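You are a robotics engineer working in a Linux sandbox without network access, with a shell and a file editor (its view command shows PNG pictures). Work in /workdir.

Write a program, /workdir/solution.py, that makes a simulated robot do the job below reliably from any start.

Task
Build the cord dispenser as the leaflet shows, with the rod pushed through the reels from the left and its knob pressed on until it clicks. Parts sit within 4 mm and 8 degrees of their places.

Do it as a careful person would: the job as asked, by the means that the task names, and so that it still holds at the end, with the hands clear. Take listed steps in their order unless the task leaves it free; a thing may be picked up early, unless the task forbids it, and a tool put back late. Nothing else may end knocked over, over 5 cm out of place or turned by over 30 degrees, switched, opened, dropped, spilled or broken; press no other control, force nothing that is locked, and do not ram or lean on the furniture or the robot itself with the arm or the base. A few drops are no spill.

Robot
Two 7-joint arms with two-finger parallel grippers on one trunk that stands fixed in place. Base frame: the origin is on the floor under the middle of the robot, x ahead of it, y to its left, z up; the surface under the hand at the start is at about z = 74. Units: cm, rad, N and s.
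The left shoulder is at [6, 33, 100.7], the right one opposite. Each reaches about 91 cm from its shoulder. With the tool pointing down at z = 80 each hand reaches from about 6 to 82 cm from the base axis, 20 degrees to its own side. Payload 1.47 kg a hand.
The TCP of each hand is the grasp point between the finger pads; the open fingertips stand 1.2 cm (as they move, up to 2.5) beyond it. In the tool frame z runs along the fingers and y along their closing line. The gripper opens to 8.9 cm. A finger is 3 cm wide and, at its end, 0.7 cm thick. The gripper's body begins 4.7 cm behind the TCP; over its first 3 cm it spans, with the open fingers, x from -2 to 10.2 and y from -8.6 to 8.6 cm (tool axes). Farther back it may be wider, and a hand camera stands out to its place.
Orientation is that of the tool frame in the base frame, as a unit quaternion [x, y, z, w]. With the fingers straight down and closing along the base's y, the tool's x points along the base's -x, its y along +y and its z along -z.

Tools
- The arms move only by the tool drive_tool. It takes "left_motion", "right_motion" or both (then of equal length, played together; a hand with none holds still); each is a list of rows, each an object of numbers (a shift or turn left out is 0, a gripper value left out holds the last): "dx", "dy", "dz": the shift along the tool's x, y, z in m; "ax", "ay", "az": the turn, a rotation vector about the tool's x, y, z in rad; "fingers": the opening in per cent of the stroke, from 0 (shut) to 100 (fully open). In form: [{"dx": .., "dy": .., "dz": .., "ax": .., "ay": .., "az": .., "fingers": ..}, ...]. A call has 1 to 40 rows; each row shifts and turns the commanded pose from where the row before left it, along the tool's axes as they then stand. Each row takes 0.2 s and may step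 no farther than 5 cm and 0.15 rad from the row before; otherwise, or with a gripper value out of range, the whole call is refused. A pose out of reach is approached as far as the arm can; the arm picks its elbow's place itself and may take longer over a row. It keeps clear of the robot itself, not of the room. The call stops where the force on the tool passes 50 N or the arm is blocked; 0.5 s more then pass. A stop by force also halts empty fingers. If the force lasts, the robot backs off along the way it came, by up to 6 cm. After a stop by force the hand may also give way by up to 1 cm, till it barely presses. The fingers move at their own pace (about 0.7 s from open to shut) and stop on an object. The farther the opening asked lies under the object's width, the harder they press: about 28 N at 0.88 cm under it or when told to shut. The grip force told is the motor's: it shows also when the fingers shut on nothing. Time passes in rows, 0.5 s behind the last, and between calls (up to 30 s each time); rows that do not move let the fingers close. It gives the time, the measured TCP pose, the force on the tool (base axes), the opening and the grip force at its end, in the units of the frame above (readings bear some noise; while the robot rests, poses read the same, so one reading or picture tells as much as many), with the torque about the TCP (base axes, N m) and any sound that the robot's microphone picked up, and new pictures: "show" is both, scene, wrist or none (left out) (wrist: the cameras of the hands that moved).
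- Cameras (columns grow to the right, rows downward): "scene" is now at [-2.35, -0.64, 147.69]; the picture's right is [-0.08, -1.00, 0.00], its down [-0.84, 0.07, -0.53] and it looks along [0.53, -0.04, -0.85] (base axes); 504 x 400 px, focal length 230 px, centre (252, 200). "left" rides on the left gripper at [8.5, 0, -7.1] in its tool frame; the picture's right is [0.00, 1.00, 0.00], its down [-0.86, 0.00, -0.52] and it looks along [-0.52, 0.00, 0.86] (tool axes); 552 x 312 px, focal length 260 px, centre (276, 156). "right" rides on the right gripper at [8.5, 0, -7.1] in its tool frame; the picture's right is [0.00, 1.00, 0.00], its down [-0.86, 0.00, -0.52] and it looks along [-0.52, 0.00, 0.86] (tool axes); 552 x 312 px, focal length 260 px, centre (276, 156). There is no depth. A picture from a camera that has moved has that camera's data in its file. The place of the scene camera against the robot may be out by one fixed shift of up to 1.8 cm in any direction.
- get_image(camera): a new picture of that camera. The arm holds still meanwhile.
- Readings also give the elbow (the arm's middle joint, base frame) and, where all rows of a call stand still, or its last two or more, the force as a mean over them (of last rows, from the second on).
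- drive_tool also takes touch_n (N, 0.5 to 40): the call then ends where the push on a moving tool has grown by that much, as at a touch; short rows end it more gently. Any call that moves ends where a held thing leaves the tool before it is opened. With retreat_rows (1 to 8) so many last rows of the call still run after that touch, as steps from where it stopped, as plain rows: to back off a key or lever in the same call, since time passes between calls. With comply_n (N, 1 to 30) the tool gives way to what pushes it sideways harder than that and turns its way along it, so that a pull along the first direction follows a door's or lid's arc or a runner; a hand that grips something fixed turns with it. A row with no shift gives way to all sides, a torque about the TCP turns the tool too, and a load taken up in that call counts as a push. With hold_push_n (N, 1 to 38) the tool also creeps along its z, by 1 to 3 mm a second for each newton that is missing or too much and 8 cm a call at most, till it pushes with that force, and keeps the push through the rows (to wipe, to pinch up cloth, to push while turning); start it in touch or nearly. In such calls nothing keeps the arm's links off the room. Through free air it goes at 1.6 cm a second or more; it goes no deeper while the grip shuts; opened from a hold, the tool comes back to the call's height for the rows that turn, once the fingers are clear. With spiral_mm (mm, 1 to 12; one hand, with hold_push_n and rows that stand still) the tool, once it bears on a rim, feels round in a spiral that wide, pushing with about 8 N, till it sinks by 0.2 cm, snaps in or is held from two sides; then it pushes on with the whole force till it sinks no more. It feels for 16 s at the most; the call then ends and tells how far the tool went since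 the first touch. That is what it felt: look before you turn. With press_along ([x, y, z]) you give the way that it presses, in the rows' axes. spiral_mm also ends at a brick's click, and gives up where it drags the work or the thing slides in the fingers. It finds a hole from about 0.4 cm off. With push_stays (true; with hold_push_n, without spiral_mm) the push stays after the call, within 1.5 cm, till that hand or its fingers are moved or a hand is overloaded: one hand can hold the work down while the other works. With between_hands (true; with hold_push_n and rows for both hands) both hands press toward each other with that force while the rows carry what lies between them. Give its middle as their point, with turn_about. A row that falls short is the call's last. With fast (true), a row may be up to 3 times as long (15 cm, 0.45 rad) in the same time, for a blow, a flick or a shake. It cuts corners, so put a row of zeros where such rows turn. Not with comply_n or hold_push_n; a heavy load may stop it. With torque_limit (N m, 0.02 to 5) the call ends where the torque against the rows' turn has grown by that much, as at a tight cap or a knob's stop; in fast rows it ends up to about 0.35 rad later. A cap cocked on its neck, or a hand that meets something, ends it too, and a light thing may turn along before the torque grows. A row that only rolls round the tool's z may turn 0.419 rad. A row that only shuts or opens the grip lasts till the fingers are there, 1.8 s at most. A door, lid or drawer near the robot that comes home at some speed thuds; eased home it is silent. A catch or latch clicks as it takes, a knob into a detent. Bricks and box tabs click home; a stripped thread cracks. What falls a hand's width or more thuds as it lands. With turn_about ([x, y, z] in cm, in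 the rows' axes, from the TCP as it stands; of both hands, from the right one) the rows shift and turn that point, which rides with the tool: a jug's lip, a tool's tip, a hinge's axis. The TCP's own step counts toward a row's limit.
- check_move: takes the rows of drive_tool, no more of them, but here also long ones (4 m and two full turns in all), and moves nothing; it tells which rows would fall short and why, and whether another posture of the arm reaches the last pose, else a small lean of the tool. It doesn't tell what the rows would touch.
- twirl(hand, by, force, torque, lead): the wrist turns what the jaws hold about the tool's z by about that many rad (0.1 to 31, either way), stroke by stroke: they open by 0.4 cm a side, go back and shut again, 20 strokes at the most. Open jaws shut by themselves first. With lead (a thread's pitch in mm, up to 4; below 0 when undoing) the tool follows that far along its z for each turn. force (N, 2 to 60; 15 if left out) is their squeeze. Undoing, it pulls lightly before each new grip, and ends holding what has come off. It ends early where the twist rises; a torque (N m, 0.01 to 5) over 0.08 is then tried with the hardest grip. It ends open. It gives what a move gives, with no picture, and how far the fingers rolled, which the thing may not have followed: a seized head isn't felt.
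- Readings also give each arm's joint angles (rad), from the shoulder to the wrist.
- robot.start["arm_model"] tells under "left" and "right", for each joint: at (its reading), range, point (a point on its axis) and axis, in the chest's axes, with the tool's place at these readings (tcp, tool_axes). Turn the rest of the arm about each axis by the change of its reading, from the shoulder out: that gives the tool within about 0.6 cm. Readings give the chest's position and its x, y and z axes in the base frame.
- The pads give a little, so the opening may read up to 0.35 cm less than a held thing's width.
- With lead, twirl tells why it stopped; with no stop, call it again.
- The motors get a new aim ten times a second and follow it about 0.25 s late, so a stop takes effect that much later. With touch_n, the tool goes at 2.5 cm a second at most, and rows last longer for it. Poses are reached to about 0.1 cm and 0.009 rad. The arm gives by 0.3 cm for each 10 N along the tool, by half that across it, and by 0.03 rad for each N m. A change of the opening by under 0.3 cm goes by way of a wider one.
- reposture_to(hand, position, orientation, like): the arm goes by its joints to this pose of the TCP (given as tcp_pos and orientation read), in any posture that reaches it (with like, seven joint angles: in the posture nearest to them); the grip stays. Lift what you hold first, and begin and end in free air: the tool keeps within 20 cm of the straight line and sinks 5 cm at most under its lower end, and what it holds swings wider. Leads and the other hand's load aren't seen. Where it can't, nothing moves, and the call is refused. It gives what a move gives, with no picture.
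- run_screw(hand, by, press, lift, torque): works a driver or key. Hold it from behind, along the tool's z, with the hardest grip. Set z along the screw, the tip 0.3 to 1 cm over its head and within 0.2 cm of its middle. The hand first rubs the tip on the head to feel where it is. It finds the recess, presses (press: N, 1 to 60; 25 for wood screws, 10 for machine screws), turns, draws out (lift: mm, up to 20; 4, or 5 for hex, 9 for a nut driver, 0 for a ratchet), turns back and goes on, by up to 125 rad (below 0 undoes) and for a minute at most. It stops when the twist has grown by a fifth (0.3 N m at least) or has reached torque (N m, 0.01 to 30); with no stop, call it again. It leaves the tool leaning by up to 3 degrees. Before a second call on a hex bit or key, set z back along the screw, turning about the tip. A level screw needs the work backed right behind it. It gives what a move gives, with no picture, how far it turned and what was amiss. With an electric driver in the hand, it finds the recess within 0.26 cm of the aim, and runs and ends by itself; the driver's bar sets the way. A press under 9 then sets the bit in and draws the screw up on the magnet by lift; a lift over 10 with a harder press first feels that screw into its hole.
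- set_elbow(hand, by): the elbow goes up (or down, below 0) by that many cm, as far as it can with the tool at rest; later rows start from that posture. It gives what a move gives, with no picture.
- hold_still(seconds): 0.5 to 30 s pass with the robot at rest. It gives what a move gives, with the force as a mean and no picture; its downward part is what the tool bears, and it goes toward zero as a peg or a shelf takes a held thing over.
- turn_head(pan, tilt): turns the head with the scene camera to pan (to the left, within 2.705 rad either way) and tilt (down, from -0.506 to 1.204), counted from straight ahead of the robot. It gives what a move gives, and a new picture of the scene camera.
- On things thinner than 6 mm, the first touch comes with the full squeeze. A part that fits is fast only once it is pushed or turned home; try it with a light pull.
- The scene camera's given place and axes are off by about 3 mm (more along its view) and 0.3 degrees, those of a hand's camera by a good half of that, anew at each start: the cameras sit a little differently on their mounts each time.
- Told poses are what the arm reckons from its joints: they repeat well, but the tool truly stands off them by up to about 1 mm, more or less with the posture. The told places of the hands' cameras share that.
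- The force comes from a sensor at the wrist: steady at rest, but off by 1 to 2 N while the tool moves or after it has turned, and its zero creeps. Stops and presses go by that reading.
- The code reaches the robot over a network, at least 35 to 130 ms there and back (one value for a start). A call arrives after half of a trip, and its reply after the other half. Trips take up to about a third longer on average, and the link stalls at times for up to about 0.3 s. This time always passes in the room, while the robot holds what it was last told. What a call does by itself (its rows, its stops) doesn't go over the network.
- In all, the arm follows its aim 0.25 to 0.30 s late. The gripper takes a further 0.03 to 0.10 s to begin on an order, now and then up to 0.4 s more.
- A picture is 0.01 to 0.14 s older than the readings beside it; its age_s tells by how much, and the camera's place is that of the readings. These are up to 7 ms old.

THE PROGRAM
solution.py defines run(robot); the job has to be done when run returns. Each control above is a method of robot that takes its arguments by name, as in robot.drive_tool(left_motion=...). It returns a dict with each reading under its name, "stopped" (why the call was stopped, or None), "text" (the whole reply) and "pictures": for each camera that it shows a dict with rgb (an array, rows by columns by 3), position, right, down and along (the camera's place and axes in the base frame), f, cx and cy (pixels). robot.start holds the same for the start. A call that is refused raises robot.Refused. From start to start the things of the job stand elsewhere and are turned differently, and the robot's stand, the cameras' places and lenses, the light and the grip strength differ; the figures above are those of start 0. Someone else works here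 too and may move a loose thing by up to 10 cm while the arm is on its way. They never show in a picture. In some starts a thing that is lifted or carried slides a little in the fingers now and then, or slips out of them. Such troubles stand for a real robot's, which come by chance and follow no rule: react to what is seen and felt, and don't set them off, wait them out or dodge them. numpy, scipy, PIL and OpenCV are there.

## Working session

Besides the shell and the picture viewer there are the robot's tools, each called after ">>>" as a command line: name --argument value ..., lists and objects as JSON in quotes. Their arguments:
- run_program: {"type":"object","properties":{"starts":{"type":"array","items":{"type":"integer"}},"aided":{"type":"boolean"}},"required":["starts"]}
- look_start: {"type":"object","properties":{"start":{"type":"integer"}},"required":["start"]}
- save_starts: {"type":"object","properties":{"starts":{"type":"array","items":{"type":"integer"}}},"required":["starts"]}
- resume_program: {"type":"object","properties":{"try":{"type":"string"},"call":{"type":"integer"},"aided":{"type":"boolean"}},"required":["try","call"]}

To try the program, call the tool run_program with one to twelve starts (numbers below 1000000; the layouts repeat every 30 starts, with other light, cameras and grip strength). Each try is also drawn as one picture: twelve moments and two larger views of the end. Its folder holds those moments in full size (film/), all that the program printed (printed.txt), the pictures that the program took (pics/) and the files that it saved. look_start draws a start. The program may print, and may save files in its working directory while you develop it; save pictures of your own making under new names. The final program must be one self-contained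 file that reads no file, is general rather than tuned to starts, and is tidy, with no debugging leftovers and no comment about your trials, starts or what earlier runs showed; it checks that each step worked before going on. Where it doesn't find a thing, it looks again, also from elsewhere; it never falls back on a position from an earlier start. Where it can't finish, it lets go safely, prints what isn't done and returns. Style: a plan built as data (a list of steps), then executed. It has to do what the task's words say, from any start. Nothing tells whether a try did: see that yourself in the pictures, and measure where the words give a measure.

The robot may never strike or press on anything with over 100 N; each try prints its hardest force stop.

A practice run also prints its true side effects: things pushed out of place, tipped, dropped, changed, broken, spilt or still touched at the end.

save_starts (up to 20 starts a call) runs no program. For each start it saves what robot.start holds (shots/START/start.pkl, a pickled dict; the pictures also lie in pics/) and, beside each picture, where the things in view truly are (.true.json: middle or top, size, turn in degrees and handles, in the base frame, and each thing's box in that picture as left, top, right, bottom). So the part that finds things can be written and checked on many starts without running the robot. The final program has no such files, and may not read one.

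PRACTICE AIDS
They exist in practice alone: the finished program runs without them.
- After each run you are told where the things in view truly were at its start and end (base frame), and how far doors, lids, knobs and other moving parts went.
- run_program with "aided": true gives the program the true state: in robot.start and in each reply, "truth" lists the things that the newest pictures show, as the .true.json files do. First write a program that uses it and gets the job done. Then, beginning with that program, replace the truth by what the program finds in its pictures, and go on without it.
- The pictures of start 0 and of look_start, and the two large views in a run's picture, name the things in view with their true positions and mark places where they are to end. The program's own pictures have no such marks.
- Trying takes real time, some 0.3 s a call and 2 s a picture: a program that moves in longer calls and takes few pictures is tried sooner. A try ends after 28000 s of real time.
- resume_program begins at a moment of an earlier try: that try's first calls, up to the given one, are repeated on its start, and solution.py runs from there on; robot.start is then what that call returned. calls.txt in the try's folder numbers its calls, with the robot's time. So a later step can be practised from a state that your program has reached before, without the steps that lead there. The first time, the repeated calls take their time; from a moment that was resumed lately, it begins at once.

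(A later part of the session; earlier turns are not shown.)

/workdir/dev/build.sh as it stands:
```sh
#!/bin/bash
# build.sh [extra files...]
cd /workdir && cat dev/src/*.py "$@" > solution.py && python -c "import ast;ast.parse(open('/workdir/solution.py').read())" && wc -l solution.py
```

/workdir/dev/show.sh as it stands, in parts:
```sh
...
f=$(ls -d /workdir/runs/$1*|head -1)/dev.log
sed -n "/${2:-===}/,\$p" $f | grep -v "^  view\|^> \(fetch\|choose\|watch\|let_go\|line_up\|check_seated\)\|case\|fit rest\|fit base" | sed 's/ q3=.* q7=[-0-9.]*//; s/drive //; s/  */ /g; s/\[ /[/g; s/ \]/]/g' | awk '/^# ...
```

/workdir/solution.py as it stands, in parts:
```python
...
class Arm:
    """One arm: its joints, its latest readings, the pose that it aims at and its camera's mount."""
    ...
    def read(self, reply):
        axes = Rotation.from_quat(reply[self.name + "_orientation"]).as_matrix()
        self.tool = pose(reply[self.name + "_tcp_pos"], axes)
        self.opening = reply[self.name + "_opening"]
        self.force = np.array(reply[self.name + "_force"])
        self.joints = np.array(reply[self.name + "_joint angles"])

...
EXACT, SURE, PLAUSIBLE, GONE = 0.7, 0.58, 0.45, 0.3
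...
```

```bash
cd /workdir; sed -n 95,164p runs/035_start74/dev.log | grep -v "^  view\|fit rest" | sed 's/ q3=.* q7=[-0-9.]*//; s/drive //; s/  */ /g' | cut -c1-170; grep -n -B22 -A22 "does not go down" runs/035_start74/dev.log | grep -v "  view\|fit rest\|fit base" | sed 's/ q3=.* q7=[-0-9.]*//; s/drive //; s/  */ /g' | cut -c1-190
```

```text
#45 t90.1 l n4 {} p[ 51.31 20.01 101.04] F[-1.2 1.1 -0.1] o8.88 g0.1 
#46 t91.1 l n2 {} p[ 51.45 20.04 101.02] F[-1.1 1. 0. ] o8.88 g0.1 
 fit base 0.81 moved [-0. -0.03 -0.02] err[-0.01 -0.17 0.07]
> hunt second divider
 locate second divider 0.87 at [47.75 30.35 76.46] up [-0.04 0.02 1. ] err[ 0.05 0.15 -0.14] cpu 1.8
#48 t95.8 l n7 {} p[48.35 25.54 88.49] F[-0.6 0.9 0.7] o8.88 g0.1 
#49 t96.8 l n2 {} p[48.36 25.55 88.44] F[-0.6 1. 0.7] o8.88 g0.0 
#51 t106.2 l n40 {} p[50.35 31.61 88.99] F[ 0.2 -0.1 0.3] o8.88 g0.2 
#52 t107.4 l n3 {} p[50.47 32.05 89.05] F[ 0. -0.1 0.3] o8.88 g0.1 
#53 t108.5 l n2 {} p[50.48 32.05 89.05] F[0.1 0. 0.4] o8.88 g0.0 
 search comb 0.45 at [34.48 8.81 74. ] err[ 6.08 -0.29 -0. ]
 locate second divider 0.62 at [47.73 30.08 76.65] up [-0.05 0. 1. ] err[ 0.03 -0.12 0.05] cpu 2.1
> fetch second divider
> choose_way second divider
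 way left->left z[-0.01 -0.05 -1. ] w5.7 o7.9 cpu 0.2
> pick second divider
#55 t118.5 l n29 {} p[47.78 30.59 87.22] F[ 0. -0.2 0.2] o7.89 g0.2 
#56 t119.5 l n2 {} p[47.83 30.6 87.21] F[-0.2 -0.1 0.1] o7.89 g0.1 
 fit second divider 0.75 moved [ 0.04 0.1 -0.03] err[ 0.07 -0.02 0.02]
#58 t120.5 l n1 {} p[47.9 30.59 85.17] F[ 0.1 -0.1 0. ] o7.89 g0.0 
#59 t124.0 l n14 {'touch_n': 5} p[47.82 30.3 79.18] F[ 0.3 -0.4 0.1] o7.89 g0.1 
 fit second divider 0.78 moved [ 0.02 0.12 -0.06] rot [0.05 0.02 0.67] err[ 0.09 0.1 -0.04]
#61 t125.6 l n2 {} p[47.82 30.3 79.18] F[-0.1 0.2 0.1] o5.67 g28.0 
#62 t127.0 l n4 {} p[47.87 30.3 81.72] F[ 0.3 -0.1 -0.3] o5.67 g28.2 
> line_up second divider
#63 t129.9 l n28 {} p[45.95 22.72 86.23] F[ 0.2 -0.9 -0.2] o0.0 g21.0 STOP row 12 (left hand): the held thing left the tool; the commanded pose is now the 
!!! a part slipped out of the fingers
> recover
=== step 3 second divider in its slot (after call 63)
#64 t136.2 l n25 {} p[ 49.48 8.1 100.96] F[-0.6 1. 0.2] o8.88 g0.1 
#65 t137.2 l n2 {} p[ 49.46 7.99 100.92] F[-0.8 0.9 0.3] o8.88 g0.0 
 fit base 0.83 moved [-0. 0.03 0.04] err[-0.02 -0.14 0.11]
#67 t140.1 l n7 {} p[ 49.45 20.08 100.95] F[-0.9 0.7 -0.1] o8.88 g0.1 
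#68 t141.2 l n2 {} p[ 49.46 20.07 100.94] F[-1. 0.9 0. ] o8.88 g0.0 
 fit base 0.83 moved [ 0.03 -0.03 -0.03] err[ 0.01 -0.16 0.08]
 search blue reel 0.64 at [ 29.12 -17.7 75.5 ] err[-0.08 -0.2 -0. ]
> hunt second divider
 locate second divider 0.91 at [43.58 24.09 75.43] up [-0.89 0.17 0.43] err[ 0.08 -0.01 -0.07] cpu 0.7
#70 t145.6 l n10 {} p[49.16 22.23 87.25] F[-0.3 1.1 0.2] o8.88 g0.0 
#71 t146.6 l n2 {} p[49.15 22.27 86.9 ] F[-0.6 0.6 0.1] o8.88 g0.2 
#73 t155.7 l n40 {} p[43.57 25.74 88.08] F[ 0.4 0.2 -0.1] o8.88 g0.1 
#74 t158.1 l n9 {} p[42.27 26.6 88.28] F[ 0. -0.1 0.5] o8.88 g0.1 
#75 t159.1 l n2 {} p[42.29 26.6 88.27] F[-0.1 -0.1 0.5] o8.88 g0.2 
 locate second divider 0.87 at [43.65 24.03 75.6 ] up [-0.89 0.16 0.43] err[ 0.15 -0.07 0.1 ] cpu 2.2
> fetch second divider
> choose_way second divider
 way left->None z[-0.15 0.39 -0.91] w5.7 o7.9 cpu 4.9
> pick second divider
#77 t174.0 l n31 {} p[45.09 20.16 86.29] F[0.3 0.1 0.2] o7.89 g0.0 
#78 t175.1 l n2 {} p[45.07 20.1 84.68] F[0.7 0.1 0.3] o7.89 g0.1 
 fit second divider 0.84 moved [-0.1 0.01 -0.07] err[ 0.07 -0.04 0.03]
#80 t176.4 l n1 {} p[44.8 20.97 82.86] F[0.4 0.4 0.4] o7.89 g0.1 
#81 t179.9 l n14 {'touch_n': 5} p[43.8 23.32 77.39] F[0. 0.1 0. ] o7.89 g0.0 
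 fit second divider 0.0 moved [-0.25 0.21 -0.05] rot [0.01 0.02 0.1 ] err[ 5.43 -3.03 1.07]
#83 t181.4 l n3 {} p[45.1 20.17 84.67] F[ 0. -0.1 -0.2] o7.89 g0.1 
!!! the second divider is not between the fingers
> recover
#84 t182.2 l n1 {} p[45.09 20.22 86.27] F[ 0.2 -0.2 0. ] o7.89 g0.1 
=== step 3 second divider in its slot (after call 84)
423- held2 blue reel [0.75] first 0.75 n1 moved [-0.11 -0. 0. ] nominal+ [-0.11 -0. 0. ] rot [0. 0.07 0.04] err[ 0.01 -0.1 0.04]
424-#240 t454.0 l n6 {'touch_n': 5} p[42.11 -0.49 84.87] F[ 0. 0. -0.5] o5.55 g27.7 
429- held2 blue reel [0.67] first 0.67 n1 moved [-0.03 0.01 0.03] nominal+ [-0.14 0.01 0.03] rot [-0. 0.33 -0.26] err[ 0.01 -0.13 -0.04]
430-#243 t455.5 l n2 {'touch_n': 5} p[42.18 -0.63 84.87] F[ 0. 0. -0.3] o5.55 g27.7 
435- held2 blue reel [0.65] first 0.65 n1 moved [-0.01 0. 0.01] nominal+ [-0.15 0.01 0.05] rot [-0. 0.45 -0.29] err[ 0.07 -0.09 -0.05]
436-#246 t457.3 l n1 {} p[42.19 -0.74 84.84] F[-0.3 -0.2 -0.4] o5.55 g27.5 
437-#247 t458.6 l n21 {'touch_n': 5} p[42.14 -0.73 84.44] F[0. 0.2 0.5] o5.55 g28.1 STOP row 4 (left hand): touch asked; the c 
438- offset blue reel [0.01 0. 4.42] rot [0.14 0.09 0.01]
439-#248 t466.5 l n3 {'hold_push_n': 8, 'spiral_mm': 3, 'press_along': [0.008263933888528894, 0.014271885824913406, 0.9998640010879916]} p[41.81 -0.36 83.36] F[-0.2 0.2 1.7] o5.55 g27.4 STOP
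440- offset blue reel [-0.38 -0.3 3.33] rot [ 0.07 0.5 -0.15]
441:!!! the blue reel does not go down
442-> recover
443-=== step 6 blue reel in the right bay (after call 248)
444-> fetch blue reel
445-> line_up blue reel
446-#249 t467.6 l n2 {} p[42.21 -0.72 87.1 ] F[-0.4 0.2 -0.8] o5.55 g28.1 
447-#250 t468.6 l n2 {} p[42.17 -0.72 86.97] F[-0.4 0.3 -0.8] o5.55 g28.1 
448-> watch blue reel
453- held2 blue reel [0.73] first 0.73 n1 moved [ 0.01 -0.01 -0.02] nominal+ [-0.13 -0. 0.03] rot [-0. 0.21 -0.03] err[ 0.05 -0.07 0.07]
454-#253 t470.9 l n6 {'touch_n': 5} p[41.88 -0.54 84.79] F[-0.1 0. -0.1] o5.55 g27.7 
459- held2 blue reel [0.73] first 0.73 n1 moved [ 0.02 0. -0.02] nominal+ [-0.12 0. 0. ] rot [-0. 0.08 -0.12] err[ 0.06 -0.17 0.01]
460-#256 t472.8 l n2 {'touch_n': 5} p[42.06 -0.53 84.91] F[-0.1 0.1 -0.2] o5.55 g27.6 
```

```bash
cd /workdir
dev/build.sh dev/hooks.py; python -c "import ast;ast.parse(open('solution.py').read())"
```

```text
2312 solution.py
```

>>> run_program --starts '[72,85,86,87,89,90,91,92,93,94,95,96]' --aided true

```text
start 72: the program ran to its end; ended at 537 s after 310 calls; force stops 0; side effects: none; picture: runs/036_start72/film.png
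truly, at the start (base frame, cm): dispenser base middle [37.6, 1.7, 77.1], turned 93.0 degrees; divider middle [35.7, 23.7, 76.6], turned -91.0 degrees; divider middle [35.6, 16.7, 76.6], turned -91.0 degrees; red cord reel middle [35.2, -28.8, 75.5], turned -165.0 degrees; yellow cord reel middle [50.5, -22.1, 75.5], turned -34.0 degrees; blue cord reel middle [39.0, -13.8, 75.5], turned 135.0 degrees; reel rod middle [41.7, 21.3, 76.7], turned -1.0 degrees; cord comb middle [27.0, -16.0, 75.5], turned -64.0 degrees; rod knob middle [42.3, -27.0, 75.1], turned 161.0 degrees; parts rest middle [37.9, 20.2, 75.4], turned -91.0 degrees; yellow sample case middle [40.0, -42.5, 74.8], turned -6.0 degrees; leaflet middle [69.5, -2.0, 87.3], turned -84.0 degrees; green sample case middle [52.0, -49.5, 74.8], turned 5.0 degrees
truly, at the end (base frame, cm): dispenser base middle [45.9, 0.2, 77.1], turned -102.0 degrees; divider middle [47.5, 2.0, 77.4], turned -102.0 degrees; divider middle [46.6, -2.2, 77.4], turned -102.0 degrees; red cord reel middle [47.9, 3.8, 78.7], turned -12.0 degrees; yellow cord reel middle [47.0, -0.3, 78.7], turned -12.0 degrees; blue cord reel middle [46.1, -4.4, 78.7], turned -12.0 degrees; reel rod middle [47.1, 0.2, 78.9], turned -12.0 degrees; cord comb middle [41.8, 1.1, 77.1], turned -102.0 degrees; rod knob middle [45.3, -8.1, 78.9], turned 168.0 degrees; parts rest middle [37.9, 20.2, 75.4], turned -91.0 degrees; yellow sample case middle [40.0, -42.5, 74.8], turned -6.0 degrees; brown mailer left inner wall middle [38.7, -53.6, 74.1], turned to 0.0 degrees (shut 90.0, open 0.0); brown mailer left wall top middle [38.7, -57.0, 74.1], turned to 0.0 degrees (shut 90.0, open 0.0); leaflet middle [69.5, -2.0, 87.3], turned -84.0 degrees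; brown mailer left outer wall middle [38.7, -60.5, 74.1], turned to -0.0 degrees (shut 90.0, open 0.0); brown mailer left front ear middle [30.3, -61.6, 74.1], turned to -0.0 degrees (shut 90.0, open 0.0)
truly, parts that move: brown mailer left inner wall turns from 90 (shut) to 0 (open) degrees: 0 at the start, 0 to 0 on the way, 0 at the end; brown mailer left wall top turns from 90 (shut) to 0 (open) degrees: 0 at the start, 0 to 0 on the way, 0 at the end; brown mailer left outer wall turns from 90 (shut) to 0 (open) degrees: -0 at the start, -0 to -0 on the way, -0 at the end; brown mailer left back ear turns from 90 (shut) to 0 (open) degrees: 0 at the start, 0 to 0 on the way, 0 at the end; brown mailer left lid wing turns from 90 (shut) to 0 (open) degrees: 0 at the start, 0 to 0 on the way, 0 at the end; brown mailer left front ear turns from 90 (shut) to 0 (open) degrees: -0 at the start, -0 to -0 on the way, -0 at the end
calls 310 views 97 real 914 cpu 61

start 85: the program ran to its end; ended at 544 s after 304 calls; force stops 0; side effects: none; picture: runs/036_start85/film.png
truly, at the start (base frame, cm): dispenser base middle [57.9, -5.5, 77.1], turned 9.0 degrees; divider middle [48.5, 28.2, 76.6], turned -70.0 degrees; divider middle [50.9, 21.7, 76.6], turned -70.0 degrees; red cord reel middle [36.4, -30.9, 75.5], turned -25.0 degrees; yellow cord reel middle [58.3, -22.7, 75.5], turned -135.0 degrees; blue cord reel middle [40.4, -8.7, 75.5], turned 81.0 degrees; reel rod middle [55.0, 28.0, 76.7], turned 20.0 degrees; cord comb middle [48.6, 6.7, 75.5], turned 20.0 degrees; rod knob middle [66.9, -29.1, 75.1], turned -180.0 degrees; parts rest middle [51.8, 25.7, 75.4], turned -70.0 degrees; yellow sample case middle [50.0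, -42.5, 74.8], turned -6.0 degrees; brown mailer left inner wall middle [48.7, -53.6, 74.1], turned to 0.0 degrees (shut 90.0, open 0.0); green sample case middle [62.0, -49.5, 74.8], turned 5.0 degrees
truly, at the end (base frame, cm): dispenser base middle [57.9, -5.8, 77.1], turned -89.0 degrees; divider middle [59.0, -3.7, 77.4], turned -89.0 degrees; divider middle [59.0, -8.0, 77.4], turned -89.0 degrees; red cord reel middle [59.0, -1.8, 78.7], turned 1.0 degrees; yellow cord reel middle [59.0, -6.1, 78.7], turned -179.0 degrees; blue cord reel middle [59.1, -10.2, 78.7], turned 1.0 degrees; reel rod middle [59.0, -5.5, 78.9], turned 1.0 degrees; cord comb middle [53.7, -5.9, 77.1], turned 91.0 degrees; rod knob middle [59.2, -14.0, 78.9], turned -179.0 degrees; parts rest middle [51.8, 25.7, 75.4], turned -70.0 degrees; yellow sample case middle [50.0, -42.5, 74.8], turned -6.0 degrees; brown mailer left inner wall middle [48.7, -53.6, 74.1], turned to 0.0 degrees (shut 90.0, open 0.0); brown mailer left wall top middle [48.7, -57.0, 74.1], turned to 0.0 degrees (shut 90.0, open 0.0); brown mailer left front ear middle [40.3, -61.6, 74.1], turned to -0.0 degrees (shut 90.0, open 0.0); brown mailer left outer wall middle [48.7, -60.5, 74.1], turned to -0.0 degrees (shut 90.0, open 0.0); brown mailer left back ear middle [57.1, -61.6, 74.1], turned to 0.0 degrees (shut 90.0, open 0.0)
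truly, parts that move: brown mailer left inner wall turns from 90 (shut) to 0 (open) degrees: 0 at the start, 0 to 0 on the way, 0 at the end; brown mailer left wall top turns from 90 (shut) to 0 (open) degrees: 0 at the start, 0 to 0 on the way, 0 at the end; brown mailer left front ear turns from 90 (shut) to 0 (open) degrees: -0 at the start, -0 to -0 on the way, -0 at the end; brown mailer left outer wall turns from 90 (shut) to 0 (open) degrees: -0 at the start, -0 to -0 on the way, -0 at the end; brown mailer left back ear turns from 90 (shut) to 0 (open) degrees: 0 at the start, 0 to 0 on the way, 0 at the end; brown mailer left lid wing turns from 90 (shut) to 0 (open) degrees: 0 at the start, 0 to 0 on the way, 0 at the end
calls 304 views 91 real 911 cpu 42

start 86: the program ran to its end; ended at 513 s after 300 calls; force stops 0; side effects: none; picture: runs/036_start86/film.png
truly, at the start (base frame, cm): dispenser base middle [48.0, -2.6, 77.1], turned -13.0 degrees; divider middle [38.1, 25.7, 76.6], turned -113.0 degrees; divider middle [35.3, 19.3, 76.6], turned -113.0 degrees; red cord reel middle [43.2, -34.8, 75.5], turned 6.0 degrees; yellow cord reel middle [47.8, -16.7, 75.5], turned -154.0 degrees; blue cord reel middle [31.4, -15.7, 75.5], turned -133.0 degrees; reel rod middle [42.7, 21.2, 76.7], turned -23.0 degrees; cord comb middle [28.3, 4.4, 75.5], turned 141.0 degrees; rod knob middle [55.8, -15.6, 75.1], turned 91.0 degrees; parts rest middle [38.8, 21.6, 75.4], turned -113.0 degrees; yellow sample case middle [40.0, -42.5, 74.8], turned -6.0 degrees; leaflet middle [71.8, -2.7, 87.3], turned -98.0 degrees; green sample case middle [52.0, -49.5, 74.8], turned 5.0 degrees; brown mailer left inner wall middle [38.7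, -53.6, 74.1], turned to 0.0 degrees (shut 90.0, open 0.0)
truly, at the end (base frame, cm): dispenser base middle [48.0, -0.8, 77.1], turned -92.0 degrees; divider middle [49.2, 1.3, 77.4], turned -92.0 degrees; divider middle [49.1, -3.0, 77.4], turned -92.0 degrees; red cord reel middle [49.3, 3.2, 78.7], turned -2.0 degrees; yellow cord reel middle [49.2, -1.0, 78.7], turned -2.0 degrees; blue cord reel middle [49.1, -5.2, 78.7], turned 178.0 degrees; reel rod middle [49.2, -0.5, 78.9], turned -2.0 degrees; cord comb middle [43.8, -0.6, 77.1], turned -92.0 degrees; rod knob middle [49.0, -9.0, 78.9], turned -2.0 degrees; parts rest middle [38.8, 21.6, 75.4], turned -113.0 degrees; yellow sample case middle [40.0, -42.5, 74.8], turned -6.0 degrees; brown mailer left inner wall middle [38.7, -53.6, 74.1], turned to 0.0 degrees (shut 90.0, open 0.0); brown mailer left wall top middle [38.7, -57.0, 74.1], turned to 0.0 degrees (shut 90.0, open 0.0); brown mailer left outer wall middle [38.7, -60.5, 74.1], turned to -0.0 degrees (shut 90.0, open 0.0); leaflet middle [71.8, -2.7, 87.3], turned -98.0 degrees; brown mailer left front ear middle [30.3, -61.6, 74.1], turned to -0.0 degrees (shut 90.0, open 0.0)
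truly, parts that move: brown mailer left inner wall turns from 90 (shut) to 0 (open) degrees: 0 at the start, 0 to 0 on the way, 0 at the end; brown mailer left wall top turns from 90 (shut) to 0 (open) degrees: 0 at the start, 0 to 0 on the way, 0 at the end; brown mailer left outer wall turns from 90 (shut) to 0 (open) degrees: -0 at the start, -0 to -0 on the way, -0 at the end; brown mailer left back ear turns from 90 (shut) to 0 (open) degrees: 0 at the start, 0 to 0 on the way, 0 at the end; brown mailer left front ear turns from 90 (shut) to 0 (open) degrees: -0 at the start, -0 to -0 on the way, -0 at the end
calls 300 views 95 real 890 cpu 51

start 87: the program ran to its end; ended at 535 s after 315 calls; force stops 0; side effects: none; picture: runs/036_start87/film.png
truly, at the start (base frame, cm): dispenser base middle [44.6, 1.3, 77.1], turned -93.0 degrees; divider middle [39.5, 34.9, 76.6], turned -97.0 degrees; divider middle [38.6, 27.9, 76.6], turned -97.0 degrees; red cord reel middle [32.0, -24.6, 75.5], turned 41.0 degrees; yellow cord reel middle [53.1, -15.6, 75.5], turned 103.0 degrees; blue cord reel middle [42.4, -16.1, 75.5], turned 71.0 degrees; reel rod middle [45.2, 31.7, 76.7], turned -7.0 degrees; cord comb middle [28.9, 6.0, 75.5], turned 75.0 degrees; rod knob middle [53.3, -26.3, 75.1], turned -169.0 degrees; leaflet middle [64.6, 13.3, 87.3], turned -96.0 degrees; parts rest middle [41.3, 31.1, 75.4], turned -97.0 degrees; yellow sample case middle [40.0, -37.5, 74.8], turned -6.0 degrees; green sample case middle [52.0, -44.5, 74.8], turned 5.0 degrees; brown mailer left inner wall middle [38.7, -48.6, 74.1], turned to 0.0 degrees (shut 90.0, open 0.0)
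truly, at the end (base frame, cm): dispenser base middle [42.4, 1.2, 77.1], turned -102.0 degrees; divider middle [44.0, 3.0, 77.4], turned -102.0 degrees; divider middle [43.1, -1.2, 77.4], turned -103.0 degrees; red cord reel middle [44.4, 4.8, 78.7], turned -12.0 degrees; yellow cord reel middle [43.5, 0.7, 78.7], turned 168.0 degrees; blue cord reel middle [42.6, -3.4, 78.7], turned -13.0 degrees; reel rod middle [43.6, 1.2, 78.9], turned -12.0 degrees; cord comb middle [38.3, 2.1, 77.1], turned 78.0 degrees; rod knob middle [41.8, -7.1, 78.9], turned 167.0 degrees; yellow sample case middle [40.0, -37.5, 74.8], turned -6.0 degrees; parts rest middle [41.3, 31.1, 75.4], turned -97.0 degrees; leaflet middle [64.6, 13.3, 87.3], turned -96.0 degrees; brown mailer left inner wall middle [38.7, -48.6, 74.1], turned to 0.0 degrees (shut 90.0, open 0.0); green sample case middle [52.0, -44.5, 74.8], turned 5.0 degrees; brown mailer left wall top middle [38.7, -52.0, 74.1], turned to 0.0 degrees (shut 90.0, open 0.0); brown mailer left outer wall middle [38.7, -55.5, 74.1], turned to -0.0 degrees (shut 90.0, open 0.0)
truly, parts that move: brown mailer left inner wall turns from 90 (shut) to 0 (open) degrees: 0 at the start, 0 to 0 on the way, 0 at the end; brown mailer left wall top turns from 90 (shut) to 0 (open) degrees: 0 at the start, 0 to 0 on the way, 0 at the end; brown mailer left outer wall turns from 90 (shut) to 0 (open) degrees: -0 at the start, -0 to -0 on the way, -0 at the end; brown mailer left front ear turns from 90 (shut) to 0 (open) degrees: -0 at the start, -0 to -0 on the way, -0 at the end; brown mailer left back ear turns from 90 (shut) to 0 (open) degrees: 0 at the start, 0 to 0 on the way, 0 at the end; brown mailer left lid wing turns from 90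 (shut) to 0 (open) degrees: 0 at the start, 0 to 0 on the way, 0 at the end
calls 315 views 99 real 954 cpu 51

start 89: the program ran to its end; ended at 499 s after 300 calls; force stops 0; side effects: none; picture: runs/036_start89/film.png
truly, at the start (base frame, cm): dispenser base middle [45.2, -0.5, 77.1], turned -90.0 degrees; divider middle [33.6, 27.1, 76.6], turned -100.0 degrees; divider middle [32.4, 20.2, 76.6], turned -100.0 degrees; red cord reel middle [46.8, -32.8, 75.5], turned 161.0 degrees; yellow cord reel middle [51.2, -15.9, 75.5], turned -108.0 degrees; blue cord reel middle [31.9, -23.8, 75.5], turned 114.0 degrees; reel rod middle [39.0, 23.8, 76.7], turned -10.0 degrees; cord comb middle [29.2, -9.6, 75.5], turned -67.0 degrees; rod knob middle [43.7, -18.2, 75.1], turned -49.0 degrees; parts rest middle [35.2, 23.3, 75.4], turned -100.0 degrees; leaflet middle [73.1, 4.5, 87.3], turned -97.0 degrees; yellow sample case middle [40.0, -42.5, 74.8], turned -6.0 degrees
truly, at the end (base frame, cm): dispenser base middle [45.2, -0.9, 77.1], turned -91.0 degrees; divider middle [46.4, 1.2, 77.4], turned -91.0 degrees; divider middle [46.4, -3.1, 77.4], turned -91.0 degrees; red cord reel middle [46.4, 3.2, 78.7], turned 179.0 degrees; yellow cord reel middle [46.4, -1.1, 78.7], turned -1.0 degrees; blue cord reel middle [46.3, -5.3, 78.7], turned -1.0 degrees; reel rod middle [46.4, -0.5, 78.9], turned -1.0 degrees; cord comb middle [41.0, -0.8, 77.1], turned -91.0 degrees; rod knob middle [46.3, -9.0, 78.9], turned -1.0 degrees; parts rest middle [35.0, 23.3, 75.4], turned -100.0 degrees; yellow sample case middle [40.0, -42.5, 74.8], turned -6.0 degrees; brown mailer left inner wall middle [38.7, -53.6, 74.1], turned to 0.0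 degrees (shut 90.0, open 0.0); green sample case middle [52.0, -49.5, 74.8], turned 5.0 degrees; leaflet middle [73.1, 4.5, 87.3], turned -97.0 degrees; brown mailer left outer wall middle [38.7, -60.5, 74.1], turned to -0.0 degrees (shut 90.0, open 0.0); brown mailer left front ear middle [30.3, -61.6, 74.1], turned to -0.0 degrees (shut 90.0, open 0.0)
truly, parts that move: brown mailer left inner wall turns from 90 (shut) to 0 (open) degrees: 0 at the start, 0 to 0 on the way, 0 at the end; brown mailer left wall top turns from 90 (shut) to 0 (open) degrees: 0 at the start, 0 to 0 on the way, 0 at the end; brown mailer left outer wall turns from 90 (shut) to 0 (open) degrees: -0 at the start, -0 to -0 on the way, -0 at the end; brown mailer left back ear turns from 90 (shut) to 0 (open) degrees: 0 at the start, 0 to 0 on the way, 0 at the end; brown mailer left lid wing turns from 90 (shut) to 0 (open) degrees: 0 at the start, 0 to 0 on the way, 0 at the end; brown mailer left front ear turns from 90 (shut) to 0 (open) degrees: -0 at the start, -0 to -0 on the way, -0 at the end
Trouble on the way to 'comb on its pins': the comb is not between the fingers.
calls 300 views 94 real 876 cpu 49

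start 90: the program ran to its end; ended at 496 s after 308 calls; force stops 0; side effects: none; picture: runs/036_start90/film.png
truly, at the start (base frame, cm): dispenser base middle [53.6, -3.4, 77.1], turned 90.0 degrees; divider middle [42.1, 25.4, 76.6], turned -93.0 degrees; divider middle [41.7, 18.4, 76.6], turned -93.0 degrees; red cord reel middle [34.4, -35.7, 75.5], turned -68.0 degrees; yellow cord reel middle [44.5, -20.8, 75.5], turned -84.0 degrees; blue cord reel middle [37.7, -11.2, 75.5], turned -90.0 degrees; reel rod middle [48.0, 22.7, 76.7], turned -3.0 degrees; cord comb middle [30.4, 0.9, 75.5], turned 109.0 degrees; rod knob middle [55.9, -22.0, 75.1], turned -111.0 degrees; parts rest middle [44.2, 21.8, 75.4], turned -93.0 degrees; yellow sample case middle [45.0, -42.5, 74.8], turned -6.0 degrees; leaflet middle [78.2, 2.7, 87.3], turned -84.0 degrees
truly, at the end (base frame, cm): dispenser base middle [53.6, -3.8, 77.1], turned -91.0 degrees; divider middle [54.7, -1.7, 77.4], turned -91.0 degrees; divider middle [54.7, -6.0, 77.4], turned -91.0 degrees; red cord reel middle [54.8, 0.2, 78.7], turned -1.0 degrees; yellow cord reel middle [54.7, -4.0, 78.7], turned 179.0 degrees; blue cord reel middle [54.7, -8.2, 78.7], turned 179.0 degrees; reel rod middle [54.7, -3.5, 78.9], turned -1.0 degrees; cord comb middle [49.4, -3.8, 77.1], turned 89.0 degrees; rod knob middle [54.7, -12.0, 78.9], turned 179.0 degrees; parts rest middle [44.2, 21.8, 75.4], turned -93.0 degrees; yellow sample case middle [45.0, -42.5, 74.8], turned -6.0 degrees; brown mailer left inner wall middle [43.7, -53.6, 74.1], turned to 0.0 degrees (shut 90.0, open 0.0); brown mailer left wall top middle [43.7, -57.0, 74.1], turned to 0.0 degrees (shut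 90.0, open 0.0); green sample case middle [57.0, -49.5, 74.8], turned 5.0 degrees; brown mailer left outer wall middle [43.7, -60.5, 74.1], turned to -0.0 degrees (shut 90.0, open 0.0); brown mailer left front ear middle [35.3, -61.6, 74.1], turned to -0.0 degrees (shut 90.0, open 0.0)
truly, parts that move: brown mailer left inner wall turns from 90 (shut) to 0 (open) degrees: 0 at the start, 0 to 0 on the way, 0 at the end; brown mailer left wall top turns from 90 (shut) to 0 (open) degrees: 0 at the start, 0 to 0 on the way, 0 at the end; brown mailer left outer wall turns from 90 (shut) to 0 (open) degrees: -0 at the start, -0 to -0 on the way, -0 at the end; brown mailer left front ear turns from 90 (shut) to 0 (open) degrees: -0 at the start, -0 to -0 on the way, -0 at the end; brown mailer left back ear turns from 90 (shut) to 0 (open) degrees: 0 at the start, 0 to 0 on the way, 0 at the end
calls 308 views 95 real 877 cpu 39

start 91: the program ran to its end; ended at 577 s after 321 calls; force stops 0; side effects: none; picture: runs/036_start91/film.png
truly, at the start (base frame, cm): dispenser base middle [52.8, 0.4, 77.1], turned -48.0 degrees; divider middle [44.9, 29.1, 76.6], turned -129.0 degrees; divider middle [40.5, 23.6, 76.6], turned -129.0 degrees; red cord reel middle [37.9, -18.6, 75.5], turned 32.0 degrees; yellow cord reel middle [62.8, -17.0, 75.5], turned -77.0 degrees; blue cord reel middle [53.4, -18.5, 75.5], turned 63.0 degrees; reel rod middle [48.1, 23.5, 76.7], turned -39.0 degrees; cord comb middle [32.7, -1.7, 75.5], turned -79.0 degrees; rod knob middle [63.6, -24.4, 75.1], turned 42.0 degrees; parts rest middle [44.5, 24.9, 75.4], turned -129.0 degrees; yellow sample case middle [50.0, -42.5, 74.8], turned -6.0 degrees
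truly, at the end (base frame, cm): dispenser base middle [52.7, -0.1, 77.1], turned -92.0 degrees; divider middle [53.9, 2.0, 77.4], turned -92.0 degrees; divider middle [53.8, -2.3, 77.4], turned -92.0 degrees; red cord reel middle [54.0, 3.9, 78.7], turned 178.0 degrees; yellow cord reel middle [53.9, -0.4, 78.7], turned 178.0 degrees; blue cord reel middle [53.7, -4.5, 78.7], turned -2.0 degrees; reel rod middle [53.9, 0.2, 78.9], turned -2.0 degrees; cord comb middle [48.5, 0.1, 77.1], turned -92.0 degrees; rod knob middle [53.6, -8.3, 78.9], turned -2.0 degrees; parts rest middle [44.4, 25.0, 75.4], turned -129.0 degrees; yellow sample case middle [50.0, -42.5, 74.8], turned -6.0 degrees; brown mailer left inner wall middle [48.7, -53.6, 74.1], turned to 0.0 degrees (shut 90.0, open 0.0); brown mailer left wall top middle [48.7, -57.0, 74.1], turned to 0.0 degrees (shut 90.0, open 0.0); brown mailer left front ear middle [40.3, -61.6, 74.1], turned to -0.0 degrees (shut 90.0, open 0.0); green sample case middle [62.0, -49.5, 74.8], turned 5.0 degrees; brown mailer left outer wall middle [48.7, -60.5, 74.1], turned to -0.0 degrees (shut 90.0, open 0.0)
truly, parts that move: brown mailer left inner wall turns from 90 (shut) to 0 (open) degrees: 0 at the start, 0 to 0 on the way, 0 at the end; brown mailer left wall top turns from 90 (shut) to 0 (open) degrees: 0 at the start, 0 to 0 on the way, 0 at the end; brown mailer left front ear turns from 90 (shut) to 0 (open) degrees: -0 at the start, -0 to -0 on the way, -0 at the end; brown mailer left outer wall turns from 90 (shut) to 0 (open) degrees: -0 at the start, -0 to -0 on the way, -0 at the end; brown mailer left back ear turns from 90 (shut) to 0 (open) degrees: 0 at the start, 0 to 0 on the way, 0 at the end
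calls 321 views 98 real 957 cpu 64

start 92: the program ran to its end; ended at 533 s after 323 calls; force stops 0; side effects: none; picture: runs/036_start92/film.png
truly, at the start (base frame, cm): dispenser base middle [57.0, 4.6, 77.1], turned 25.0 degrees; divider middle [45.2, 28.8, 76.6], turned -117.0 degrees; divider middle [42.0, 22.5, 76.6], turned -117.0 degrees; red cord reel middle [44.3, -25.6, 75.5], turned -117.0 degrees; yellow cord reel middle [68.6, -18.3, 75.5], turned -126.0 degrees; blue cord reel middle [46.4, -8.9, 75.5], turned 81.0 degrees; reel rod middle [49.4, 23.9, 76.7], turned -27.0 degrees; cord comb middle [59.6, -14.9, 75.5], turned -70.0 degrees; rod knob middle [61.9, -33.4, 75.1], turned -180.0 degrees; parts rest middle [45.6, 24.6, 75.4], turned -117.0 degrees; yellow sample case middle [55.0, -37.5, 74.8], turned -6.0 degrees
truly, at the end (base frame, cm): dispenser base middle [59.0, 8.3, 77.1], turned -80.0 degrees; divider middle [59.8, 10.6, 77.4], turned -80.0 degrees; divider middle [60.6, 6.4, 77.4], turned -80.0 degrees; red cord reel middle [59.4, 12.4, 78.7], turned -170.0 degrees; yellow cord reel middle [60.2, 8.3, 78.7], turned -170.0 degrees; blue cord reel middle [60.9, 4.2, 78.7], turned 10.0 degrees; reel rod middle [60.1, 8.8, 78.9], turned 10.0 degrees; cord comb middle [54.9, 7.5, 77.1], turned -80.0 degrees; rod knob middle [61.6, 0.4, 78.9], turned -170.0 degrees; parts rest middle [45.5, 24.7, 75.4], turned -117.0 degrees; yellow sample case middle [55.0, -37.5, 74.8], turned -6.0 degrees; brown mailer left inner wall middle [53.7, -48.6, 74.1], turned to 0.0 degrees (shut 90.0, open 0.0); brown mailer left front ear middle [45.3, -56.6, 74.1], turned to -0.0 degrees (shut 90.0, open 0.0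); brown mailer left outer wall middle [53.7, -55.5, 74.1], turned to -0.0 degrees (shut 90.0, open 0.0); green sample case middle [67.0, -44.5, 74.8], turned 5.0 degrees; brown mailer left back ear middle [62.1, -56.6, 74.1], turned to 0.0 degrees (shut 90.0, open 0.0)
truly, parts that move: brown mailer left inner wall turns from 90 (shut) to 0 (open) degrees: 0 at the start, 0 to 0 on the way, 0 at the end; brown mailer left wall top turns from 90 (shut) to 0 (open) degrees: 0 at the start, 0 to 0 on the way, 0 at the end; brown mailer left outer wall turns from 90 (shut) to 0 (open) degrees: -0 at the start, -0 to -0 on the way, -0 at the end; brown mailer left front ear turns from 90 (shut) to 0 (open) degrees: -0 at the start, -0 to -0 on the way, -0 at the end; brown mailer left back ear turns from 90 (shut) to 0 (open) degrees: 0 at the start, 0 to 0 on the way, 0 at the end; brown mailer left lid wing turns from 90 (shut) to 0 (open) degrees: 0 at the start, 0 to 0 on the way, 0 at the end
calls 323 views 101 real 913 cpu 62

start 93: the program ran to its end; ended at 496 s after 288 calls; force stops 0; side effects: none; picture: runs/036_start93/film.png
truly, at the start (base frame, cm): dispenser base middle [44.2, -3.2, 77.1], turned -92.0 degrees; divider middle [39.1, 23.6, 76.6], turned -88.0 degrees; divider middle [39.3, 16.6, 76.6], turned -88.0 degrees; red cord reel middle [39.4, -28.5, 75.5], turned 61.0 degrees; yellow cord reel middle [57.9, -18.4, 75.5], turned 24.0 degrees; blue cord reel middle [36.1, -18.0, 75.5], turned 56.0 degrees; reel rod middle [45.1, 21.4, 76.7], turned 2.0 degrees; cord comb middle [30.6, 20.3, 75.5], turned -95.0 degrees; rod knob middle [50.1, -20.1, 75.1], turned -11.0 degrees; parts rest middle [41.4, 20.1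, 75.4], turned -88.0 degrees; leaflet middle [75.9, 6.9, 87.3], turned -87.0 degrees; yellow sample case middle [45.0, -37.5, 74.8], turned -6.0 degrees; green sample case middle [57.0, -44.5, 74.8], turned 5.0 degrees; brown mailer left inner wall middle [43.7, -48.6, 74.1], turned to 0.0 degrees (shut 90.0, open 0.0)
truly, at the end (base frame, cm): dispenser base middle [44.2, -2.8, 77.1], turned -95.0 degrees; divider middle [45.5, -0.8, 77.4], turned -95.0 degrees; divider middle [45.2, -5.1, 77.4], turned -95.0 degrees; red cord reel middle [45.7, 1.1, 78.7], turned 175.0 degrees; yellow cord reel middle [45.3, -3.1, 78.7], turned -5.0 degrees; blue cord reel middle [45.0, -7.2, 78.7], turned 175.0 degrees; reel rod middle [45.4, -2.6, 78.9], turned -5.0 degrees; cord comb middle [39.9, -2.5, 77.1], turned -95.0 degrees; rod knob middle [44.7, -11.0, 78.9], turned -5.0 degrees; parts rest middle [41.4, 20.1, 75.4], turned -88.0 degrees; yellow sample case middle [45.0, -37.5, 74.8], turned -6.0 degrees; brown mailer left inner wall middle [43.7, -48.6, 74.1], turned to 0.0 degrees (shut 90.0, open 0.0); brown mailer left wall top middle [43.7, -52.0, 74.1], turned to 0.0 degrees (shut 90.0, open 0.0); green sample case middle [57.0, -44.5, 74.8], turned 5.0 degrees; brown mailer left outer wall middle [43.7, -55.5, 74.1], turned to -0.0 degrees (shut 90.0, open 0.0); brown mailer left front ear middle [35.3, -56.6, 74.1], turned to -0.0 degrees (shut 90.0, open 0.0)
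truly, parts that move: brown mailer left inner wall turns from 90 (shut) to 0 (open) degrees: 0 at the start, 0 to 0 on the way, 0 at the end; brown mailer left wall top turns from 90 (shut) to 0 (open) degrees: 0 at the start, 0 to 0 on the way, 0 at the end; brown mailer left outer wall turns from 90 (shut) to 0 (open) degrees: -0 at the start, -0 to -0 on the way, -0 at the end; brown mailer left front ear turns from 90 (shut) to 0 (open) degrees: -0 at the start, -0 to -0 on the way, -0 at the end; brown mailer left back ear turns from 90 (shut) to 0 (open) degrees: 0 at the start, 0 to 0 on the way, 0 at the end
calls 288 views 91 real 898 cpu 42

start 94: the program ran to its end; ended at 504 s after 290 calls; force stops 0; side effects: none; picture: runs/036_start94/film.png
truly, at the start (base frame, cm): dispenser base middle [46.8, 3.8, 77.1], turned -95.0 degrees; divider middle [41.2, 27.8, 76.6], turned -106.0 degrees; divider middle [39.2, 21.1, 76.6], turned -106.0 degrees; red cord reel middle [39.5, -28.8, 75.5], turned -100.0 degrees; yellow cord reel middle [51.3, -17.2, 75.5], turned -178.0 degrees; blue cord reel middle [41.5, -17.8, 75.5], turned 111.0 degrees; reel rod middle [46.2, 23.8, 76.7], turned -17.0 degrees; cord comb middle [33.9, -2.6, 75.5], turned 70.0 degrees; rod knob middle [53.9, -30.5, 75.1], turned 92.0 degrees; parts rest middle [42.3, 23.8, 75.4], turned -106.0 degrees; yellow sample case middle [40.0, -42.5, 74.8], turned -6.0 degrees; leaflet middle [69.1, -1.6, 87.3], turned -99.0 degrees; green sample case middle [52.0, -49.5, 74.8], turned 5.0 degrees; brown mailer left inner wall middle [38.7, -53.6, 74.1], turned to 0.0 degrees (shut 90.0, open 0.0); brown mailer left wall top middle [38.7, -57.0, 74.1], turned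 to 0.0 degrees (shut 90.0, open 0.0)
truly, at the end (base frame, cm): dispenser base middle [47.0, 3.4, 77.1], turned -95.0 degrees; divider middle [48.3, 5.4, 77.4], turned -95.0 degrees; divider middle [47.9, 1.1, 77.4], turned -95.0 degrees; red cord reel middle [48.5, 7.3, 78.7], turned 175.0 degrees; yellow cord reel middle [48.1, 3.0, 78.7], turned 175.0 degrees; blue cord reel middle [47.7, -1.1, 78.7], turned -5.0 degrees; reel rod middle [48.1, 3.6, 78.9], turned -5.0 degrees; cord comb middle [42.8, 3.7, 77.1], turned 85.0 degrees; rod knob middle [47.4, -4.9, 78.9], turned -5.0 degrees; parts rest middle [42.3, 23.8, 75.4], turned -106.0 degrees; yellow sample case middle [40.0, -42.5, 74.8], turned -6.0 degrees; brown mailer left inner wall middle [38.7, -53.6, 74.1], turned to 0.0 degrees (shut 90.0, open 0.0); leaflet middle [69.1, -1.6, 87.3], turned -99.0 degrees; brown mailer left outer wall middle [38.7, -60.5, 74.1], turned to -0.0 degrees (shut 90.0, open 0.0); brown mailer left front ear middle [30.3, -61.6, 74.1], turned to -0.0 degrees (shut 90.0, open 0.0); brown mailer left back ear middle [47.1, -61.6, 74.1], turned to 0.0 degrees (shut 90.0, open 0.0)
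truly, parts that move: brown mailer left inner wall turns from 90 (shut) to 0 (open) degrees: 0 at the start, 0 to 0 on the way, 0 at the end; brown mailer left wall top turns from 90 (shut) to 0 (open) degrees: 0 at the start, 0 to 0 on the way, 0 at the end; brown mailer left outer wall turns from 90 (shut) to 0 (open) degrees: -0 at the start, -0 to -0 on the way, -0 at the end; brown mailer left back ear turns from 90 (shut) to 0 (open) degrees: 0 at the start, 0 to 0 on the way, 0 at the end; brown mailer left front ear turns from 90 (shut) to 0 (open) degrees: -0 at the start, -0 to -0 on the way, -0 at the end; brown mailer left lid wing turns from 90 (shut) to 0 (open) degrees: 0 at the start, 0 to 0 on the way, 0 at the end
calls 290 views 91 real 870 cpu 47

start 95: the program ran to its end; ended at 543 s after 309 calls; force stops 0; side effects: none; picture: runs/036_start95/film.png
truly, at the start (base frame, cm): dispenser base middle [40.0, 2.0, 77.1], turned -165.0 degrees; divider middle [45.0, 26.0, 76.6], turned -121.0 degrees; divider middle [41.4, 20.0, 76.6], turned -121.0 degrees; red cord reel middle [49.3, -26.3, 75.5], turned -167.0 degrees; yellow cord reel middle [58.7, 3.1, 75.5], turned 72.0 degrees; blue cord reel middle [40.8, -12.4, 75.5], turned -133.0 degrees; reel rod middle [48.9, 20.8, 76.7], turned -31.0 degrees; cord comb middle [57.7, -13.3, 75.5], turned -174.0 degrees; rod knob middle [55.9, -29.3, 75.1], turned 8.0 degrees; parts rest middle [45.2, 21.8, 75.4], turned -121.0 degrees
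truly, at the end (base frame, cm): dispenser base middle [38.2, 2.2, 77.1], turned -90.0 degrees; divider middle [39.4, 4.3, 77.4], turned -90.0 degrees; divider middle [39.4, 0.0, 77.4], turned -90.0 degrees; red cord reel middle [39.4, 6.2, 78.7], turned 180.0 degrees; yellow cord reel middle [39.4, 1.9, 78.7], turned 0.0 degrees; blue cord reel middle [39.4, -2.2, 78.7], turned 0.0 degrees; reel rod middle [39.4, 2.5, 78.9], turned 0.0 degrees; cord comb middle [34.0, 2.2, 77.1], turned 90.0 degrees; rod knob middle [39.4, -6.0, 78.9], turned 0.0 degrees; parts rest middle [45.1, 21.9, 75.4], turned -122.0 degrees; yellow sample case middle [45.0, -42.5, 74.8], turned -6.0 degrees; brown mailer left inner wall middle [43.7, -53.6, 74.1], turned to 0.0 degrees (shut 90.0, open 0.0); brown mailer left wall top middle [43.7, -57.0, 74.1], turned to 0.0 degrees (shut 90.0, open 0.0); brown mailer left outer wall middle [43.7, -60.5, 74.1], turned to -0.0 degrees (shut 90.0, open 0.0); brown mailer left front ear middle [35.3, -61.6, 74.1], turned to -0.0 degrees (shut 90.0, open 0.0); brown mailer left back ear middle [52.1, -61.6, 74.1], turned to 0.0 degrees (shut 90.0, open 0.0)
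truly, parts that move: brown mailer left inner wall turns from 90 (shut) to 0 (open) degrees: 0 at the start, 0 to 0 on the way, 0 at the end; brown mailer left wall top turns from 90 (shut) to 0 (open) degrees: 0 at the start, 0 to 0 on the way, 0 at the end; brown mailer left outer wall turns from 90 (shut) to 0 (open) degrees: -0 at the start, -0 to -0 on the way, -0 at the end; brown mailer left front ear turns from 90 (shut) to 0 (open) degrees: -0 at the start, -0 to -0 on the way, -0 at the end; brown mailer left back ear turns from 90 (shut) to 0 (open) degrees: 0 at the start, 0 to 0 on the way, 0 at the end
calls 309 views 94 real 911 cpu 57

start 96: the program ran to its end; ended at 503 s after 307 calls; force stops 0; side effects: none; picture: runs/036_start96/film.png
truly, at the start (base frame, cm): dispenser base middle [46.8, 12.8, 77.1], turned -69.0 degrees; divider middle [41.6, 38.5, 76.6], turned -121.0 degrees; divider middle [38.0, 32.5, 76.6], turned -121.0 degrees; red cord reel middle [29.3, -14.3, 75.5], turned 87.0 degrees; yellow cord reel middle [51.4, -7.9, 75.5], turned -122.0 degrees; blue cord reel middle [37.0, -8.5, 75.5], turned -83.0 degrees; reel rod middle [45.5, 33.4, 76.7], turned -31.0 degrees; cord comb middle [32.7, 4.6, 75.5], turned 80.0 degrees; rod knob middle [51.7, -18.8, 75.1], turned 9.0 degrees; parts rest middle [41.7, 34.4, 75.4], turned -121.0 degrees; leaflet middle [70.6, 16.2, 87.3], turned -90.0 degrees; yellow sample case middle [40.0, -32.5, 74.8], turned -6.0 degrees; green sample case middle [52.0, -39.5, 74.8], turned 5.0 degrees
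truly, at the end (base frame, cm): dispenser base middle [47.0, 12.2, 77.1], turned -89.0 degrees; divider middle [48.1, 14.4, 77.4], turned -89.0 degrees; divider middle [48.1, 10.1, 77.4], turned -89.0 degrees; red cord reel middle [48.1, 16.3, 78.7], turned 1.0 degrees; yellow cord reel middle [48.1, 12.0, 78.7], turned 1.0 degrees; blue cord reel middle [48.2, 7.9, 78.7], turned -179.0 degrees; reel rod middle [48.1, 12.6, 78.9], turned 1.0 degrees; cord comb middle [42.8, 12.1, 77.1], turned 91.0 degrees; rod knob middle [48.2, 4.1, 78.9], turned 1.0 degrees; yellow sample case middle [40.0, -32.5, 74.8], turned -6.0 degrees; parts rest middle [41.7, 34.4, 75.4], turned -121.0 degrees; brown mailer left inner wall middle [38.7, -43.6, 74.1], turned to 0.0 degrees (shut 90.0, open 0.0); brown mailer left wall top middle [38.7, -47.0, 74.1], turned to 0.0 degrees (shut 90.0, open 0.0); green sample case middle [52.0, -39.5, 74.8], turned 5.0 degrees; leaflet middle [70.6, 16.2, 87.3], turned -90.0 degrees; brown mailer left outer wall middle [38.7, -50.5, 74.1], turned to -0.0 degrees (shut 90.0, open 0.0)
truly, parts that move: brown mailer left inner wall turns from 90 (shut) to 0 (open) degrees: 0 at the start, 0 to 0 on the way, 0 at the end; brown mailer left wall top turns from 90 (shut) to 0 (open) degrees: 0 at the start, 0 to 0 on the way, 0 at the end; brown mailer left outer wall turns from 90 (shut) to 0 (open) degrees: -0 at the start, -0 to -0 on the way, -0 at the end; brown mailer left front ear turns from 90 (shut) to 0 (open) degrees: -0 at the start, -0 to -0 on the way, -0 at the end; brown mailer left back ear turns from 90 (shut) to 0 (open) degrees: 0 at the start, 0 to 0 on the way, 0 at the end
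calls 307 views 99 real 840 cpu 46
```

```bash
cd /workdir
grep -c "heard" runs/036_*/dev.log | tr '\n' ' '; echo; grep -h "!!!\|blocked" runs/036_*/dev.log | cut -c1-150; dev/build.sh; awk 'length>120{print FILENAME": "FNR": "length}' solution.py; grep -n "truth\|open(\|pickle\|start [0-9]\|trial\|debug\|TODO" solution.py; python - <<'E'
import ast,re,collections
src=open('/workdir/solution.py').read(); t=ast.parse(src)
words=collections.Counter(re.findall(r'[A-Za-z_]\w*',src))
defs=[]
for n in ast.walk(t):
    if isinstance(n,(ast.FunctionDef,ast.ClassDef)): defs.append(n.name)
    if isinstance(n,ast.Name) and isinstance(n.ctx,ast.Store): defs.append(n.id)
    if isinstance(n,ast.Attribute) and isinstance(n.ctx,ast.Store): defs.append(n.attr)
    if isinstance(n,ast.alias): defs.append((n.asname or n.name))
print('used once:',[d for d in set(defs) if words[d]<2])
E
sed -n 1,110p solution.py
```

```text
runs/036_start72/dev.log:1 runs/036_start85/dev.log:1 runs/036_start86/dev.log:1 runs/036_start87/dev.log:1 runs/036_start89/dev.log:1 runs/036_start90/dev.log:1 runs/036_start91/dev.log:1 runs/036_start92/dev.log:1 runs/036_start93/dev.log:1 runs/036_start94/dev.log:1 runs/036_start95/dev.log:1 runs/036_start96/dev.log:1 
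!!! the comb is not between the fingers
2130 solution.py
used once: ['run']
"""Builds the cord dispenser: base, dividers, reels, rod, knob and comb, in the leaflet's order.

Lengths are in cm and angles in rad. A pose is a 4 x 4 matrix. Parts are found by fitting their
shapes to the pictures of the hand cameras, which are first calibrated on their own fingers.
"""
import collections
import contextlib
import functools
import itertools

import cv2
import numpy as np
from scipy.spatial import ConvexHull
from scipy.spatial.transform import Rotation

PI = np.pi
TABLE = 74.0
TABLE_AREA = ((15.0, 95.0), (-60.0, 52.0))
X, Y, Z = np.eye(3)


class Trouble(Exception):
    """A step did not work out and has to be tried again."""


def first(pair):
    return pair[0]


# ---------------------------------------------------------------- poses

def unit(v):
    return np.asarray(v, float) / np.linalg.norm(v)


def pose(position=(0, 0, 0), axes=np.eye(3)):
    out = np.eye(4)
    out[:3, :3], out[:3, 3] = axes, position
    return out


def shift(x=0.0, y=0.0, z=0.0):
    return pose((x, y, z))


def turn(axis, by=1.0):
    return pose(axes=cv2.Rodrigues(np.asarray(axis, float) * by)[0])


def inverse(a):
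    return pose(-a[:3, :3].T @ a[:3, 3], a[:3, :3].T)


def apply(a, points):
    return np.asarray(points, float) @ a[:3, :3].T + a[:3, 3]


def turn_between(a, b):
    """The rotation vector, in the axes of a, that takes a to b."""
    return Rotation.from_matrix(a[:3, :3].T @ b[:3, :3]).as_rotvec()


def angle(a, b):
    return float(np.linalg.norm(turn_between(a, b)))


def gap(a, b):
    return float(np.linalg.norm(a[:3, 3] - b[:3, 3]))


def alike(a, b, distance, swing):
    return gap(a, b) < distance and angle(a, b) < swing


def heading(a):
    return float(np.arctan2(a[1, 0], a[0, 0]))


def bearing(a):
    """The way that the z axis points, seen from above."""
    return float(np.arctan2(a[1, 2], a[0, 2]))


def wrap(yaw):
    return (yaw + PI) % (2 * PI) - PI


def blend(a, b, share):
    between = a @ turn(turn_between(a, b), share)
    return pose(a[:3, 3] + share * (b[:3, 3] - a[:3, 3]), between[:3, :3])


def frame(origin, z, x_hint):
    """The pose at origin with the given z axis and its x axis nearest to x_hint."""
    z = unit(z)
    y = unit(np.cross(z, x_hint))
    return pose(origin, np.column_stack([np.cross(y, z), y, z]))


DOWN = turn(Y, PI)


# ---------------------------------------------------------------- shapes

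class Block:
    """A convex solid."""

    def __init__(self, corners):
        self.corners = np.asarray(corners, float)
        planes = ConvexHull(self.corners).equations
```

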